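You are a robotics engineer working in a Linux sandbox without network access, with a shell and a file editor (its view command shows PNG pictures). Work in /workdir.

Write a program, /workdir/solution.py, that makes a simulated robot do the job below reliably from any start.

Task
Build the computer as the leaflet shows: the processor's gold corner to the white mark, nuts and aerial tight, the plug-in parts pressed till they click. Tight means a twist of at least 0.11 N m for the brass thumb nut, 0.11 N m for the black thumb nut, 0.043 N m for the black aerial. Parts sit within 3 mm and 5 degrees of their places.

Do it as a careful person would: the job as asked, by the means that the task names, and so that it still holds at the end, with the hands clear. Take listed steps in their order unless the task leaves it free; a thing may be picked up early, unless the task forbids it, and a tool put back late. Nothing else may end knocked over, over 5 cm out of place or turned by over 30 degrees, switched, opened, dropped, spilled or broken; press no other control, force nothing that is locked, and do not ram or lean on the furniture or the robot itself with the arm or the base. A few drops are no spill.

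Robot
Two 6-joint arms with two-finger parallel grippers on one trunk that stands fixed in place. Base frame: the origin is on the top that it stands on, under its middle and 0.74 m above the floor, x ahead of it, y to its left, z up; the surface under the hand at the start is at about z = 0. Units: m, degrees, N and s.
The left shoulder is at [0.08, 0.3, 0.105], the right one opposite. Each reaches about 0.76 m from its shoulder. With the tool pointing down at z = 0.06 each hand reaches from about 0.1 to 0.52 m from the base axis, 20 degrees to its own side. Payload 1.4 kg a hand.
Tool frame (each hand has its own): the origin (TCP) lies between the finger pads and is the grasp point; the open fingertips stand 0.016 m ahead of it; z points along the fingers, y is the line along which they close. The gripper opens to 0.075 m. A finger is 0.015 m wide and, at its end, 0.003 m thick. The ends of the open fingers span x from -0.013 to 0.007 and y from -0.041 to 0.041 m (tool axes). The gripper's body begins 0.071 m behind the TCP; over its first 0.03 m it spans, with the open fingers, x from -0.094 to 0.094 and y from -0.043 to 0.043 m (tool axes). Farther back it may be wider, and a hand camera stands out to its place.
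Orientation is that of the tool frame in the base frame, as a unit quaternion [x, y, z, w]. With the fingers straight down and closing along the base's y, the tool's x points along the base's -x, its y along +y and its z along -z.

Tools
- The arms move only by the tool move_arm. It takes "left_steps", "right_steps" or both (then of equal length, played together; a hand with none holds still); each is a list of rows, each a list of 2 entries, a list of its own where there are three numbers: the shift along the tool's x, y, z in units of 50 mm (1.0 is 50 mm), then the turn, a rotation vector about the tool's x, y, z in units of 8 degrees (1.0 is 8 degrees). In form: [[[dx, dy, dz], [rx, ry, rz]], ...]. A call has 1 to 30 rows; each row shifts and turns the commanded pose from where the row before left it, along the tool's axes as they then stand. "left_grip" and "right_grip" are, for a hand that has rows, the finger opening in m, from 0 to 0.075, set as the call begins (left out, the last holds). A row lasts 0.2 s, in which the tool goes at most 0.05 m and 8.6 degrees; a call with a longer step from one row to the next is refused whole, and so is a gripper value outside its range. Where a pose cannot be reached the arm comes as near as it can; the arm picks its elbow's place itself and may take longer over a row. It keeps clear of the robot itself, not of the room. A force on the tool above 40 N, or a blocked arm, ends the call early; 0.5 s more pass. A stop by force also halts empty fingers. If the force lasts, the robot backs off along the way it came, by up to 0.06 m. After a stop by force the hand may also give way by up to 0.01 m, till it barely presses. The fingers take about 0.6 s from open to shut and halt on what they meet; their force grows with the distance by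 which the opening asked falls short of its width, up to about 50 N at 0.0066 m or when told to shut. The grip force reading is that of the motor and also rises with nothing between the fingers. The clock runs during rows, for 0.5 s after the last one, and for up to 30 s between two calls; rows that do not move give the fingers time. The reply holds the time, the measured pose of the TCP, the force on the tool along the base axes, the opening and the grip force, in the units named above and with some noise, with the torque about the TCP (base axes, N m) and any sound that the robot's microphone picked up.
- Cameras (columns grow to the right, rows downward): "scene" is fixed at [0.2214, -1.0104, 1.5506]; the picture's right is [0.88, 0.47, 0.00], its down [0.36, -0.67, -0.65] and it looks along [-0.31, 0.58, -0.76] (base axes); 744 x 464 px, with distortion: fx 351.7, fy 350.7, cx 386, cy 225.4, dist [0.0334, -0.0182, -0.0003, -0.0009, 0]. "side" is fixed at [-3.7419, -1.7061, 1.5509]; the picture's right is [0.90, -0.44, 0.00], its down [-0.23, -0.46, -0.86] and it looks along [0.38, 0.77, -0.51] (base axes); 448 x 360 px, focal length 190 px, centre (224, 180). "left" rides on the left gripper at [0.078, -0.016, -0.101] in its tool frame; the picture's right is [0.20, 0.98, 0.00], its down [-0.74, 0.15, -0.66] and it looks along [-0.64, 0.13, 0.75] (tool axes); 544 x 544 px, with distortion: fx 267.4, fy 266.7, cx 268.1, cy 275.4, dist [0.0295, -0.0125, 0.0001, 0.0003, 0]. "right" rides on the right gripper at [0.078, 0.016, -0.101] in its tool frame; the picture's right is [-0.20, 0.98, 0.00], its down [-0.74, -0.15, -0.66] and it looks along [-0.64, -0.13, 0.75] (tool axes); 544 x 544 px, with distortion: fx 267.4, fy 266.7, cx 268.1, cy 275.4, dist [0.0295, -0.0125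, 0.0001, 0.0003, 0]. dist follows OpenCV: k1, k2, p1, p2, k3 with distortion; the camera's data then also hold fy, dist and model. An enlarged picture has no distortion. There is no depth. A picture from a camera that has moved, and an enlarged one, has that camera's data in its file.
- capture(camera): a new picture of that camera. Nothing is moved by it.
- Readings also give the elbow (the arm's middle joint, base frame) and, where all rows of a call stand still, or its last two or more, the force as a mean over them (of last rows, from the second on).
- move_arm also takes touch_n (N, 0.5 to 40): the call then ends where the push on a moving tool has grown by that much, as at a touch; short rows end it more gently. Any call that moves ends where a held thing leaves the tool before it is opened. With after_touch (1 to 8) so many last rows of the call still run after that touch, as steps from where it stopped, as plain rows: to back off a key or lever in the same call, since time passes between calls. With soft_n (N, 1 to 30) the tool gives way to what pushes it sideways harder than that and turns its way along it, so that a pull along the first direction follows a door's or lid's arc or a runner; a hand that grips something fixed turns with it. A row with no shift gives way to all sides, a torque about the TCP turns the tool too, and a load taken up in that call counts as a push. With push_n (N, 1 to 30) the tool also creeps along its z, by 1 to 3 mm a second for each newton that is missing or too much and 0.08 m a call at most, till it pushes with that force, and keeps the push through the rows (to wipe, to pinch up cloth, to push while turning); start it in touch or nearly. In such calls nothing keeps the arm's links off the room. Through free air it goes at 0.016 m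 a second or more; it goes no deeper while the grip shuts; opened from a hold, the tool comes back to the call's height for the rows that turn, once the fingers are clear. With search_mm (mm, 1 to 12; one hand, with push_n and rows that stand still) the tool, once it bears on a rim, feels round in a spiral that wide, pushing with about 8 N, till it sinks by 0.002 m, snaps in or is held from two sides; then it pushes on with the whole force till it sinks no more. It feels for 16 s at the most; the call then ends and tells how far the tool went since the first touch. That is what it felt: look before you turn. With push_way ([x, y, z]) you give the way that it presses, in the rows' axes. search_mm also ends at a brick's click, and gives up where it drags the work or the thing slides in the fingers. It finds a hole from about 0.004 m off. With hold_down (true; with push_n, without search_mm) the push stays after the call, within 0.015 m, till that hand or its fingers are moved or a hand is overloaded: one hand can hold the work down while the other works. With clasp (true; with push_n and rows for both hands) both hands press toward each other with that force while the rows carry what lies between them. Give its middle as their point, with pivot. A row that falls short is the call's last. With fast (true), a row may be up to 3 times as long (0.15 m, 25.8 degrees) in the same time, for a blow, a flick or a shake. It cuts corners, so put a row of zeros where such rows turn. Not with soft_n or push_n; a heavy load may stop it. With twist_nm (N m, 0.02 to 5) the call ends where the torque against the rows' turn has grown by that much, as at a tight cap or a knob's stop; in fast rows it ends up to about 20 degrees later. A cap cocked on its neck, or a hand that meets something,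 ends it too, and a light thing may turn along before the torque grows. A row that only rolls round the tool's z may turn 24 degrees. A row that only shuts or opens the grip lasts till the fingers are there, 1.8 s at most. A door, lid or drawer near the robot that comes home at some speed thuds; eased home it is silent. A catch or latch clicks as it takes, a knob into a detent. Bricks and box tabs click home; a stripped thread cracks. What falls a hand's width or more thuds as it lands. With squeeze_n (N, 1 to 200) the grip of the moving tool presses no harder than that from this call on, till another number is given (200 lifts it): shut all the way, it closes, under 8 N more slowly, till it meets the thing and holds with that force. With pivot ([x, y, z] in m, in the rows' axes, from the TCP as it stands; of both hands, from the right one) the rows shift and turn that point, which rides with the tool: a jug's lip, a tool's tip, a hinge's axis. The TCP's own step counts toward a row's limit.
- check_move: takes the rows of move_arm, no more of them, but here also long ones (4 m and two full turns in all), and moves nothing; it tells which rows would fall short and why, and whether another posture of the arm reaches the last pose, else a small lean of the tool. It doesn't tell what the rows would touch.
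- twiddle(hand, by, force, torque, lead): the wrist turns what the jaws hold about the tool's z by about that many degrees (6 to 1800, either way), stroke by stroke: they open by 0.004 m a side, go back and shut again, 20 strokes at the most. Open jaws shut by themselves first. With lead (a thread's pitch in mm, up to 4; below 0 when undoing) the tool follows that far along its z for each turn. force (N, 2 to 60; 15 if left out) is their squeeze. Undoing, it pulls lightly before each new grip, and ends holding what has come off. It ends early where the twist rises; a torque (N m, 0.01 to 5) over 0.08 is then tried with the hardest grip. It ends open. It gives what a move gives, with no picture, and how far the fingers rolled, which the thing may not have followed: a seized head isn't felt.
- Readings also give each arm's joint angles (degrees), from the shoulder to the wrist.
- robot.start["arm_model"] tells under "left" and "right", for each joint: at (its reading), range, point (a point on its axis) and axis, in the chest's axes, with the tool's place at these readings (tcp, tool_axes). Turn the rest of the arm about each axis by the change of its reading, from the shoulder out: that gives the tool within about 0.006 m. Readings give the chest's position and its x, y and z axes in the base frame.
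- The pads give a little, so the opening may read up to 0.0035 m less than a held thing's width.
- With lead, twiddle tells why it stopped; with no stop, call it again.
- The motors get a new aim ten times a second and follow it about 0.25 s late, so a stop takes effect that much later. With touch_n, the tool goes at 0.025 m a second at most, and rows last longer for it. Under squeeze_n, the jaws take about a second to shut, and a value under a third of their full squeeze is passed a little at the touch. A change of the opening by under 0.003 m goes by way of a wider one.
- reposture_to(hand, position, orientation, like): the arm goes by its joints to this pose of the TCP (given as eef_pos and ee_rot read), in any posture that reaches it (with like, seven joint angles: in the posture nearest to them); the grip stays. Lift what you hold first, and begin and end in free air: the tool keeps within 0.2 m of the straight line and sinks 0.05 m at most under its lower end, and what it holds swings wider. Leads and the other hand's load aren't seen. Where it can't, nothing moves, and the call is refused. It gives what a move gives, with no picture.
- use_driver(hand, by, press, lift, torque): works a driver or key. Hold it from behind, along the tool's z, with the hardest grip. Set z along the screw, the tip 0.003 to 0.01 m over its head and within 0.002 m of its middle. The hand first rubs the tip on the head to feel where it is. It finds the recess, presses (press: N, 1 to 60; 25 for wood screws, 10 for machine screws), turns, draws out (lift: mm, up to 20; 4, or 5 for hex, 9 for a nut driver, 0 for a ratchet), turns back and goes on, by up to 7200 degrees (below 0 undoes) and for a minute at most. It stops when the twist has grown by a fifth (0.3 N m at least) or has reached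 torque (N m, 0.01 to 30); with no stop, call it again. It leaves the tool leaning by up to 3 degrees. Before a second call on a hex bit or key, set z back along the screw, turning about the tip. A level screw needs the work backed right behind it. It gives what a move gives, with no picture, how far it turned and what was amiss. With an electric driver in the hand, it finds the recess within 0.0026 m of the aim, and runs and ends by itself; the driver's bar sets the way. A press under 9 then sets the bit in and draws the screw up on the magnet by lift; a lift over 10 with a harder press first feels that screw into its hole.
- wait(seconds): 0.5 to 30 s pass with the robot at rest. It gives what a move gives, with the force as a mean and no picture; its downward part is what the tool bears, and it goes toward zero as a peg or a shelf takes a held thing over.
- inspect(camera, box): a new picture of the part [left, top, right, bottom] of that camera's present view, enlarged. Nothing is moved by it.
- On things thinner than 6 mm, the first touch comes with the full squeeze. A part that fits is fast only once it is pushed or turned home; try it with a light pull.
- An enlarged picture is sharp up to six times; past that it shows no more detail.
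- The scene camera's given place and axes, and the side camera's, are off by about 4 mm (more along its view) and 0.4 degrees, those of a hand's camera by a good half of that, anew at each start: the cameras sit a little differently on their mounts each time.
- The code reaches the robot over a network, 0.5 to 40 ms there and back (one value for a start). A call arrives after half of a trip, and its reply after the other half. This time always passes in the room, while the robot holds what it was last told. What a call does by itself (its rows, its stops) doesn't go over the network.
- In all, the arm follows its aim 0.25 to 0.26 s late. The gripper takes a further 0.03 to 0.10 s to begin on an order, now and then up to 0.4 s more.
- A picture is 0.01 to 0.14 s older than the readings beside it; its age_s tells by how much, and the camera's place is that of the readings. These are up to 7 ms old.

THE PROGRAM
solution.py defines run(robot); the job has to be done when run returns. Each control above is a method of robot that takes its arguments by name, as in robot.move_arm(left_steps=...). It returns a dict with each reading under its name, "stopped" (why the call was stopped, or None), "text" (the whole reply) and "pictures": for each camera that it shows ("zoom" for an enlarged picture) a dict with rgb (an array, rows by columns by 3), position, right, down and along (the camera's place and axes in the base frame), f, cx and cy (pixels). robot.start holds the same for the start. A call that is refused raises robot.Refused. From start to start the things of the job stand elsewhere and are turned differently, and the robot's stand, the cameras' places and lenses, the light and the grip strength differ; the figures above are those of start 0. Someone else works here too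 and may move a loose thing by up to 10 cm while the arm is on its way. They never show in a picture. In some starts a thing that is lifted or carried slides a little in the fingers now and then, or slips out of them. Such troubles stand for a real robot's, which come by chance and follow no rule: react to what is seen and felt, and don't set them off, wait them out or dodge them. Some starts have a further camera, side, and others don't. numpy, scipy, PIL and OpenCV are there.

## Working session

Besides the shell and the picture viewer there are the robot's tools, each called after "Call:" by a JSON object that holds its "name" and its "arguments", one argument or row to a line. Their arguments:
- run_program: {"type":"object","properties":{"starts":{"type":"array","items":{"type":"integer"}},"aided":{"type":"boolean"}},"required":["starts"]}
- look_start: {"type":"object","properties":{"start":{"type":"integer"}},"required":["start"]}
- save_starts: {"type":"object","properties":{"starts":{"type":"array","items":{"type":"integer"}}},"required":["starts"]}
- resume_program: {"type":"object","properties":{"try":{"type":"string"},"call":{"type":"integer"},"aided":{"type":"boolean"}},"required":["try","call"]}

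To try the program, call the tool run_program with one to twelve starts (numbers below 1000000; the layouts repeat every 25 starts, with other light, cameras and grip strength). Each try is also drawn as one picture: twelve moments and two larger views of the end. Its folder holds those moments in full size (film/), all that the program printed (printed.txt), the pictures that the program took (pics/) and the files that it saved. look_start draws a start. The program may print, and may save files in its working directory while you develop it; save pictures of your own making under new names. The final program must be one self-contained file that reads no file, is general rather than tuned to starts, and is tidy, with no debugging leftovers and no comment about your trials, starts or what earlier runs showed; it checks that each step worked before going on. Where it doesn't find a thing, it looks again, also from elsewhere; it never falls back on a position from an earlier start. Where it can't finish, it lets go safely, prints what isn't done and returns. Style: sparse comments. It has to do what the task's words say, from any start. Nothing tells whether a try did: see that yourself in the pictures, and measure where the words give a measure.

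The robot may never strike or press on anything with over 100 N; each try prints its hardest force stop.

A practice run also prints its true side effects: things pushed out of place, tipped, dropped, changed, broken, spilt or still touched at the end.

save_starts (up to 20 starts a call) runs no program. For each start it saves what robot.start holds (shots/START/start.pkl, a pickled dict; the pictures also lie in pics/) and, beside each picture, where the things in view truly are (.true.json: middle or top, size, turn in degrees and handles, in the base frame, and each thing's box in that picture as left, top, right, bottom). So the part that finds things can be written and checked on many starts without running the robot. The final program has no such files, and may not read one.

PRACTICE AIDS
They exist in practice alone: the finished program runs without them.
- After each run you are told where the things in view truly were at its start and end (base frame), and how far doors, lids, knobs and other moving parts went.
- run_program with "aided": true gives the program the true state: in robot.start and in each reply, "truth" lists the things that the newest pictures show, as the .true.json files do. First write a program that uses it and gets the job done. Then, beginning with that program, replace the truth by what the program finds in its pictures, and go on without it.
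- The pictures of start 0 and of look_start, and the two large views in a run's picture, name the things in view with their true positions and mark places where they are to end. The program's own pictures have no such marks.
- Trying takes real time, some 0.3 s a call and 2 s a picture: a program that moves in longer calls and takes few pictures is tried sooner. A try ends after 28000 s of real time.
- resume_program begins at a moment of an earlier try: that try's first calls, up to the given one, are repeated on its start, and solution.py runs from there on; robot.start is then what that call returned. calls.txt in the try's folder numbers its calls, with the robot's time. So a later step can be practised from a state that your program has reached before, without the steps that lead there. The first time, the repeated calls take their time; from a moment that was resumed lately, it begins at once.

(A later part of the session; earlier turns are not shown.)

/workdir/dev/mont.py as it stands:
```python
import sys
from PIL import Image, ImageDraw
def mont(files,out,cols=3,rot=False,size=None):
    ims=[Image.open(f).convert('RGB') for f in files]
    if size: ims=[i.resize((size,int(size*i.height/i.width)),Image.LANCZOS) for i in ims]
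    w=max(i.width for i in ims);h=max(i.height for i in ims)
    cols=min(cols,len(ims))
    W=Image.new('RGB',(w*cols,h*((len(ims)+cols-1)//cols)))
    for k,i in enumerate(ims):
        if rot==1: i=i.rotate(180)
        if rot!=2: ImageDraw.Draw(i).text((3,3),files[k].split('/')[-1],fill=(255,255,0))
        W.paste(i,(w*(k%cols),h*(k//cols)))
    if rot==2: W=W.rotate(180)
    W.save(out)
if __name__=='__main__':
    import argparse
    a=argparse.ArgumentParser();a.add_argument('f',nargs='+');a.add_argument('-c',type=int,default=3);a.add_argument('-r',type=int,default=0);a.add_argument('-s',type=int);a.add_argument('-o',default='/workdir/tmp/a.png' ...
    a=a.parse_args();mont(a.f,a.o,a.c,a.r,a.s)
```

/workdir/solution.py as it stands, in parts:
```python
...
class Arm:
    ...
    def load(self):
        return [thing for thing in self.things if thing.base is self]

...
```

View /workdir/tmp/a.png

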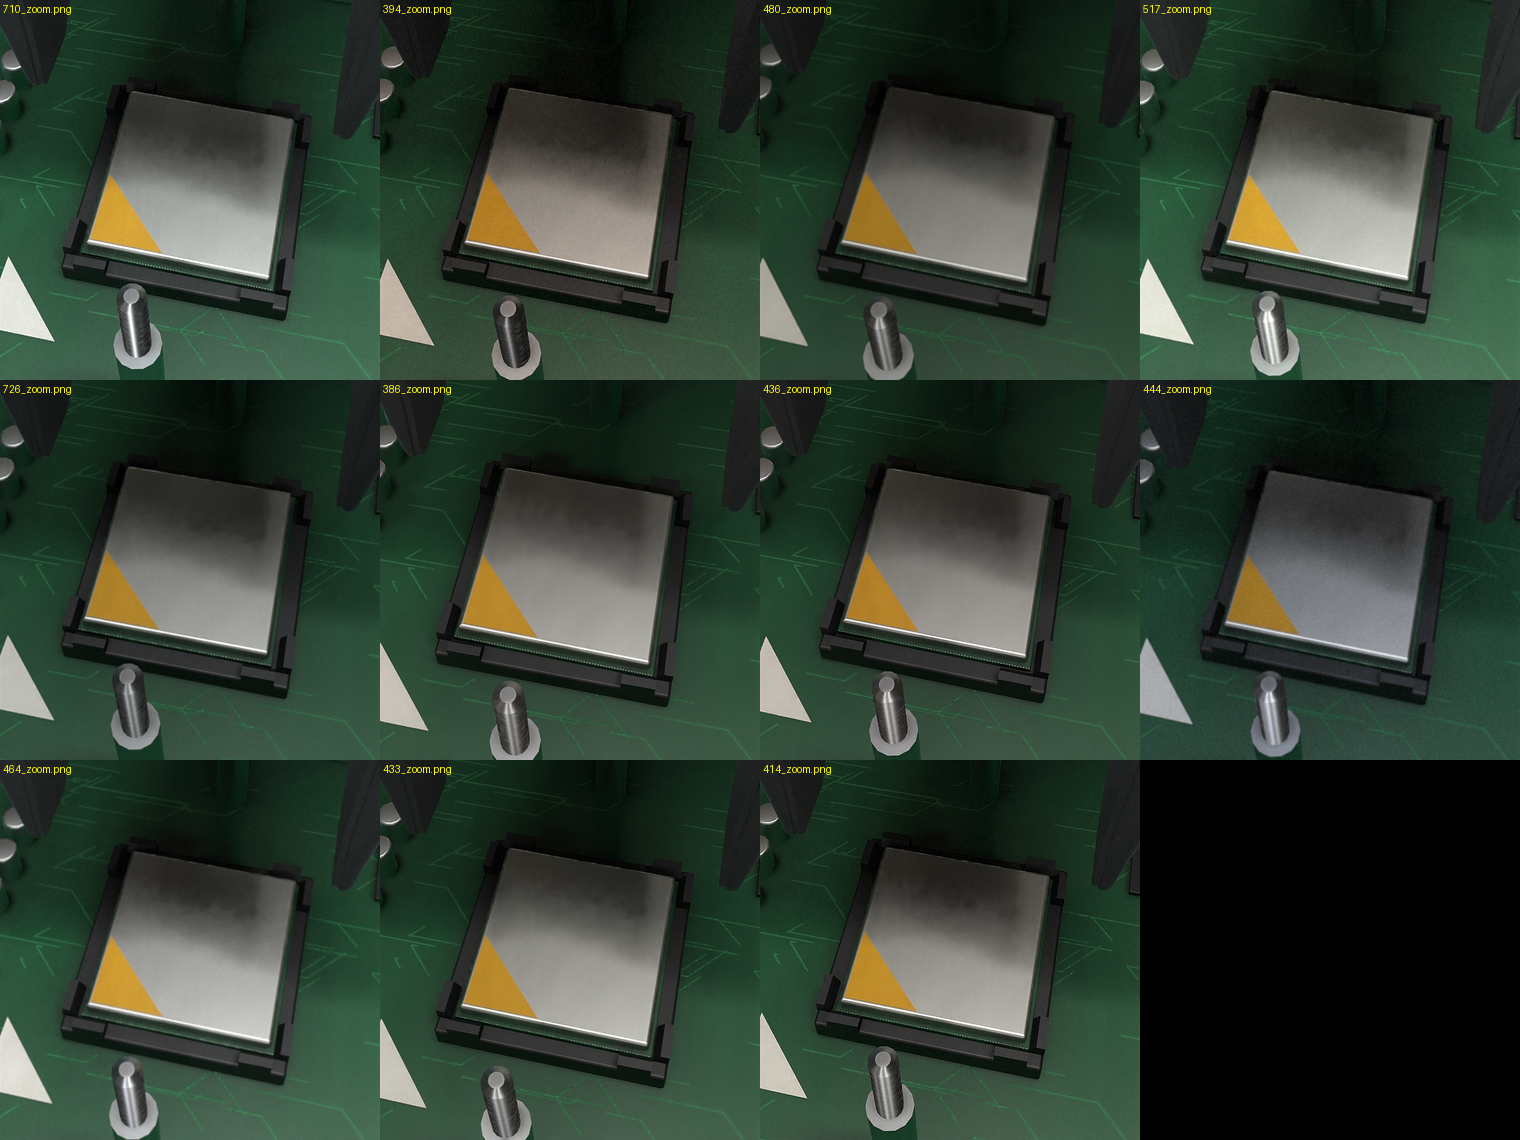

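View /workdir/tmp/b.png

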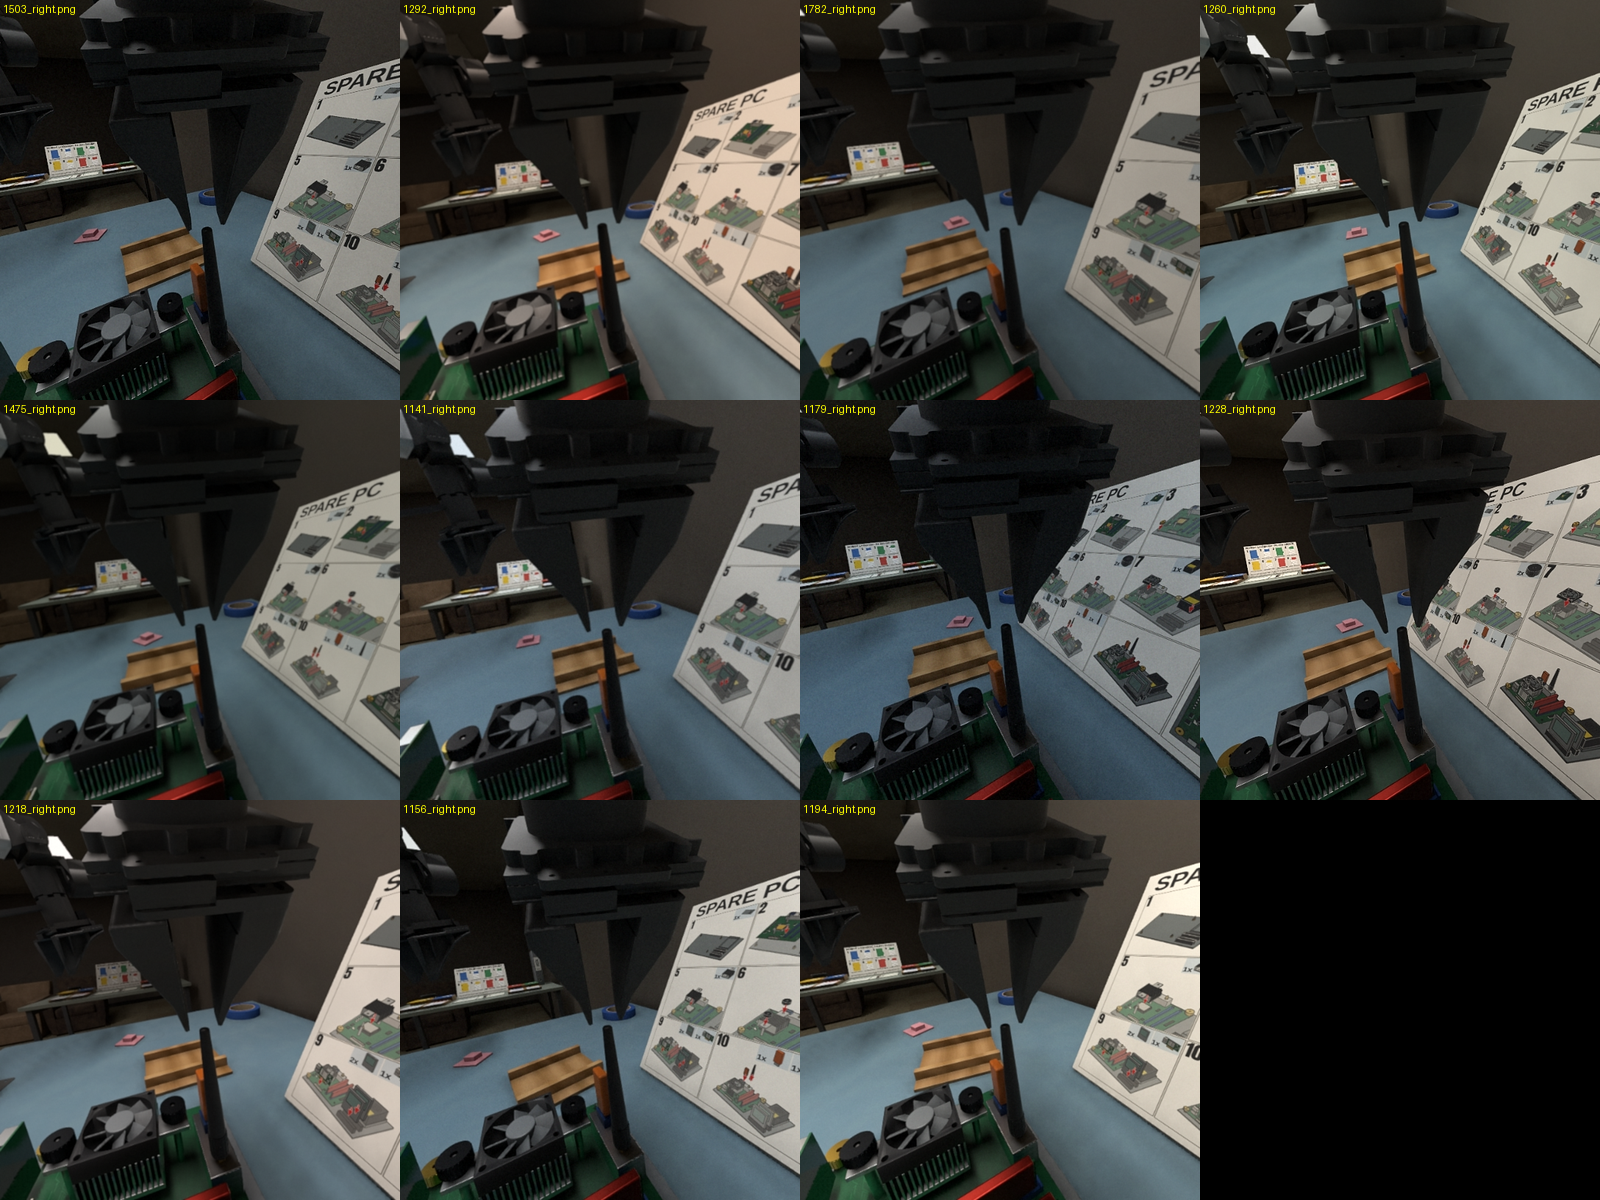

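```bash
cd /workdir && python - <<'E'
import json,glob,numpy as np,sys
sys.path.insert(0,'dev')
from mont import mont
def pics(s,kind):
    fs=glob.glob(f'runs/043_start{s}/pics/*_{kind}.json')
    return sorted(fs,key=lambda f:int(f.split('/')[-1].split('_')[0]))
def sees(f,pts,far):
    d=json.load(open(f)); R,p=np.array([d['right'],d['down'],d['along']]),np.array(d['position'])
    q=(np.array(pts)-p)@R.T; px=q[:,:2]/q[:,2:]*267+272
    return (q[:,2]>0).all() and (q[:,2]<far).all() and (px>5).all() and (px<[539,340]).all()
A,B=[],[]
for s in range(300,312):
    if s==310: continue
    fs=pics(s,'right')
    A.append([f for f in fs if sees(f,[(.27,-.098,.02),(.308,-.098,.02),(.38,0,.04),(.38,.025,.04)],.35)][-1].replace('json','png'))
    B.append([f for f in fs if sees(f,[(.272,.02,.025),(.272,.1,.025),(.3,0,.04)],.25)][-1].replace('json','png'))
mont(A,'tmp/a.png',4,1,400); mont(B,'tmp/b.png',4,1,400)
E
grep -n "#" solution.py | cut -c1-150 | grep -v "# -----" | head -40; grep -n "open(\|pickle\|truth" solution.py; head -20 solution.py
```

```text
924:CRAMPED, ROOMY = 140, 190  # mm from the arm's foot
1407:    tool: np.ndarray  # in the part's frame
1410:    spare: bool = False  # only good for moving the part about
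1412:    aside: float = 0.0  # how far the closing fingers draw the part
1427:    period: int = 360  # it may be turned by multiples of this
1429:    tipping: float = 0.0  # the tilt beyond which it falls over
1434:    cost: float = np.inf  # of the pick
1445:    point: tuple  # between the fingertips, in the part's frame
1448:    rise: float  # how far above its seat it first meets the mouth
1449:    room: float = 10.0  # how much wider the fingers open
1450:    lift: float = 20.0  # frees it from where it stood
1452:    depth: float = 0.12  # how far its size in the picture may correct its distance from the camera
1453:    beyond: float = 0.0  # how far past its seat it is aimed, as the camera looks
1455:    turns: float = 0.0  # of its thread
1456:    squeeze: float = 200.0  # N with which it is tightened
1457:    twist: float = 0.0  # N m to which it is tightened
1458:    rocking: float = 0.0  # the tilt from which it rights itself when it is set down
1459:    pinches: tuple = ()  # width, axis and point of each way to take it when it lies badly
1460:    asides: tuple = ()  # how far it may stand off the middle of the fingers, where the robot's own body is in the way
1461:    stowed: tuple = ()  # the shifts along its x and turns about its y with which it fits into the stand
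2029:            # The first nut is left slack till the second is on, so that the heat sink is drawn down level.
"""Builds the spare PC of the leaflet with two arms, guided by the hand cameras."""
import contextlib
import dataclasses
import functools
import itertools

import cv2
import numpy as np
from scipy.spatial.transform import Rotation

MM = 0.001
DEG = np.pi / 180
UP = np.array([0.0, 0.0, 1.0])
DOWN = np.diag([-1.0, 1.0, -1.0])
PINCH = np.array([0.0, 0.0, 0.008])
FINGERTIP = np.array([[-0.006, 0.0, 0.0155], [0.007, 0.0, 0.0155]])
QUARTER_TURNS = Rotation.create_group("O").as_matrix()


# ---------------------------------------------------------------- poses
```

View /workdir/tmp/a.png

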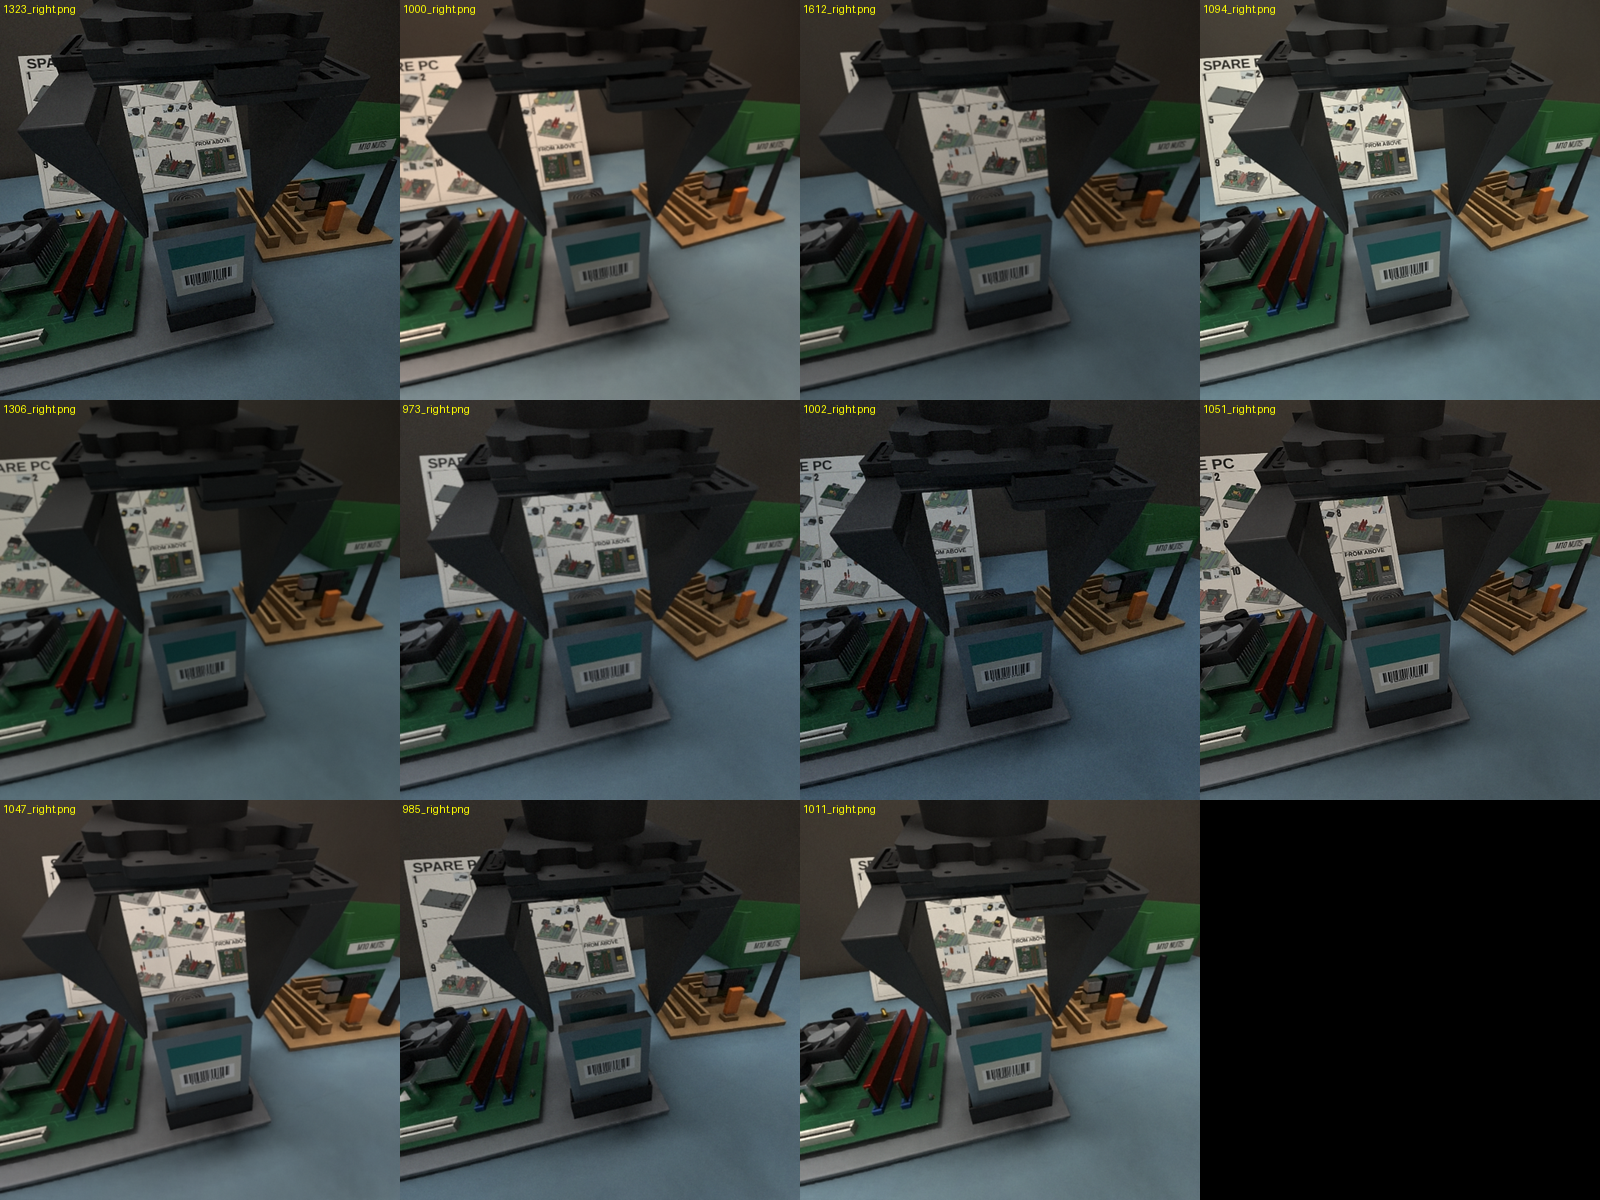

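View /workdir/tmp/b.png

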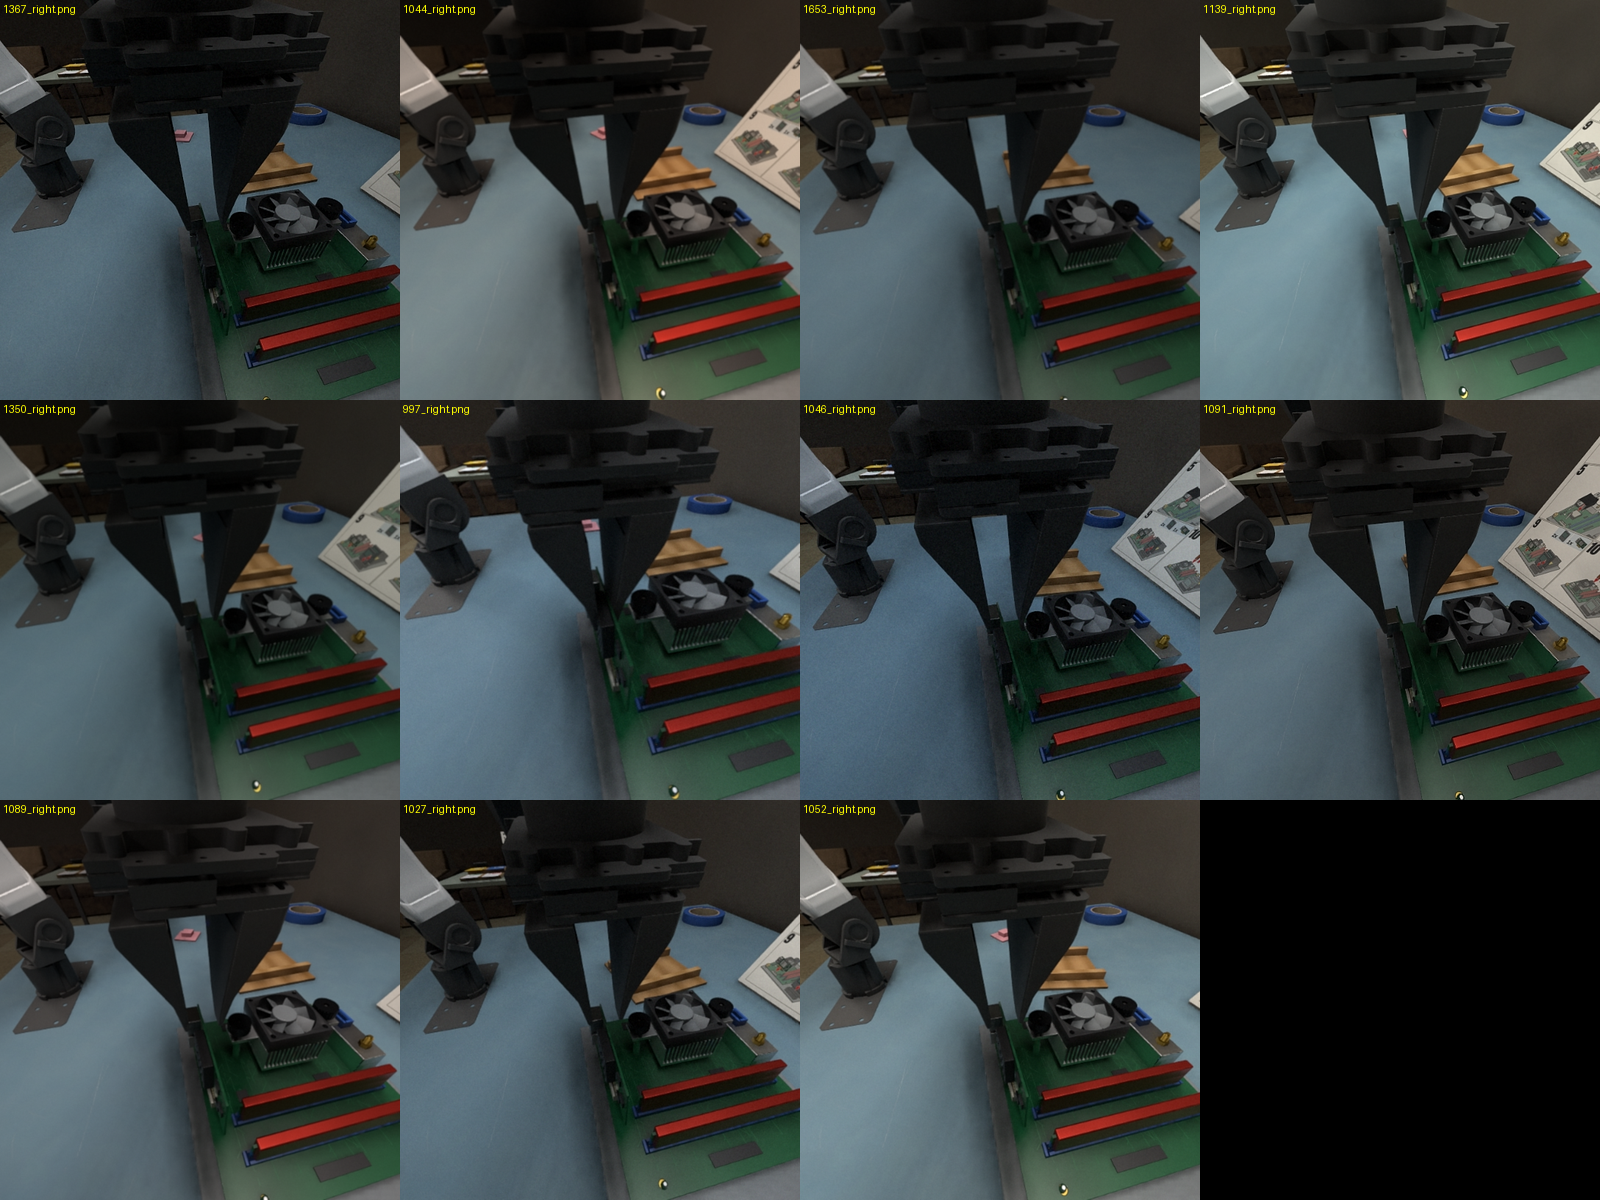

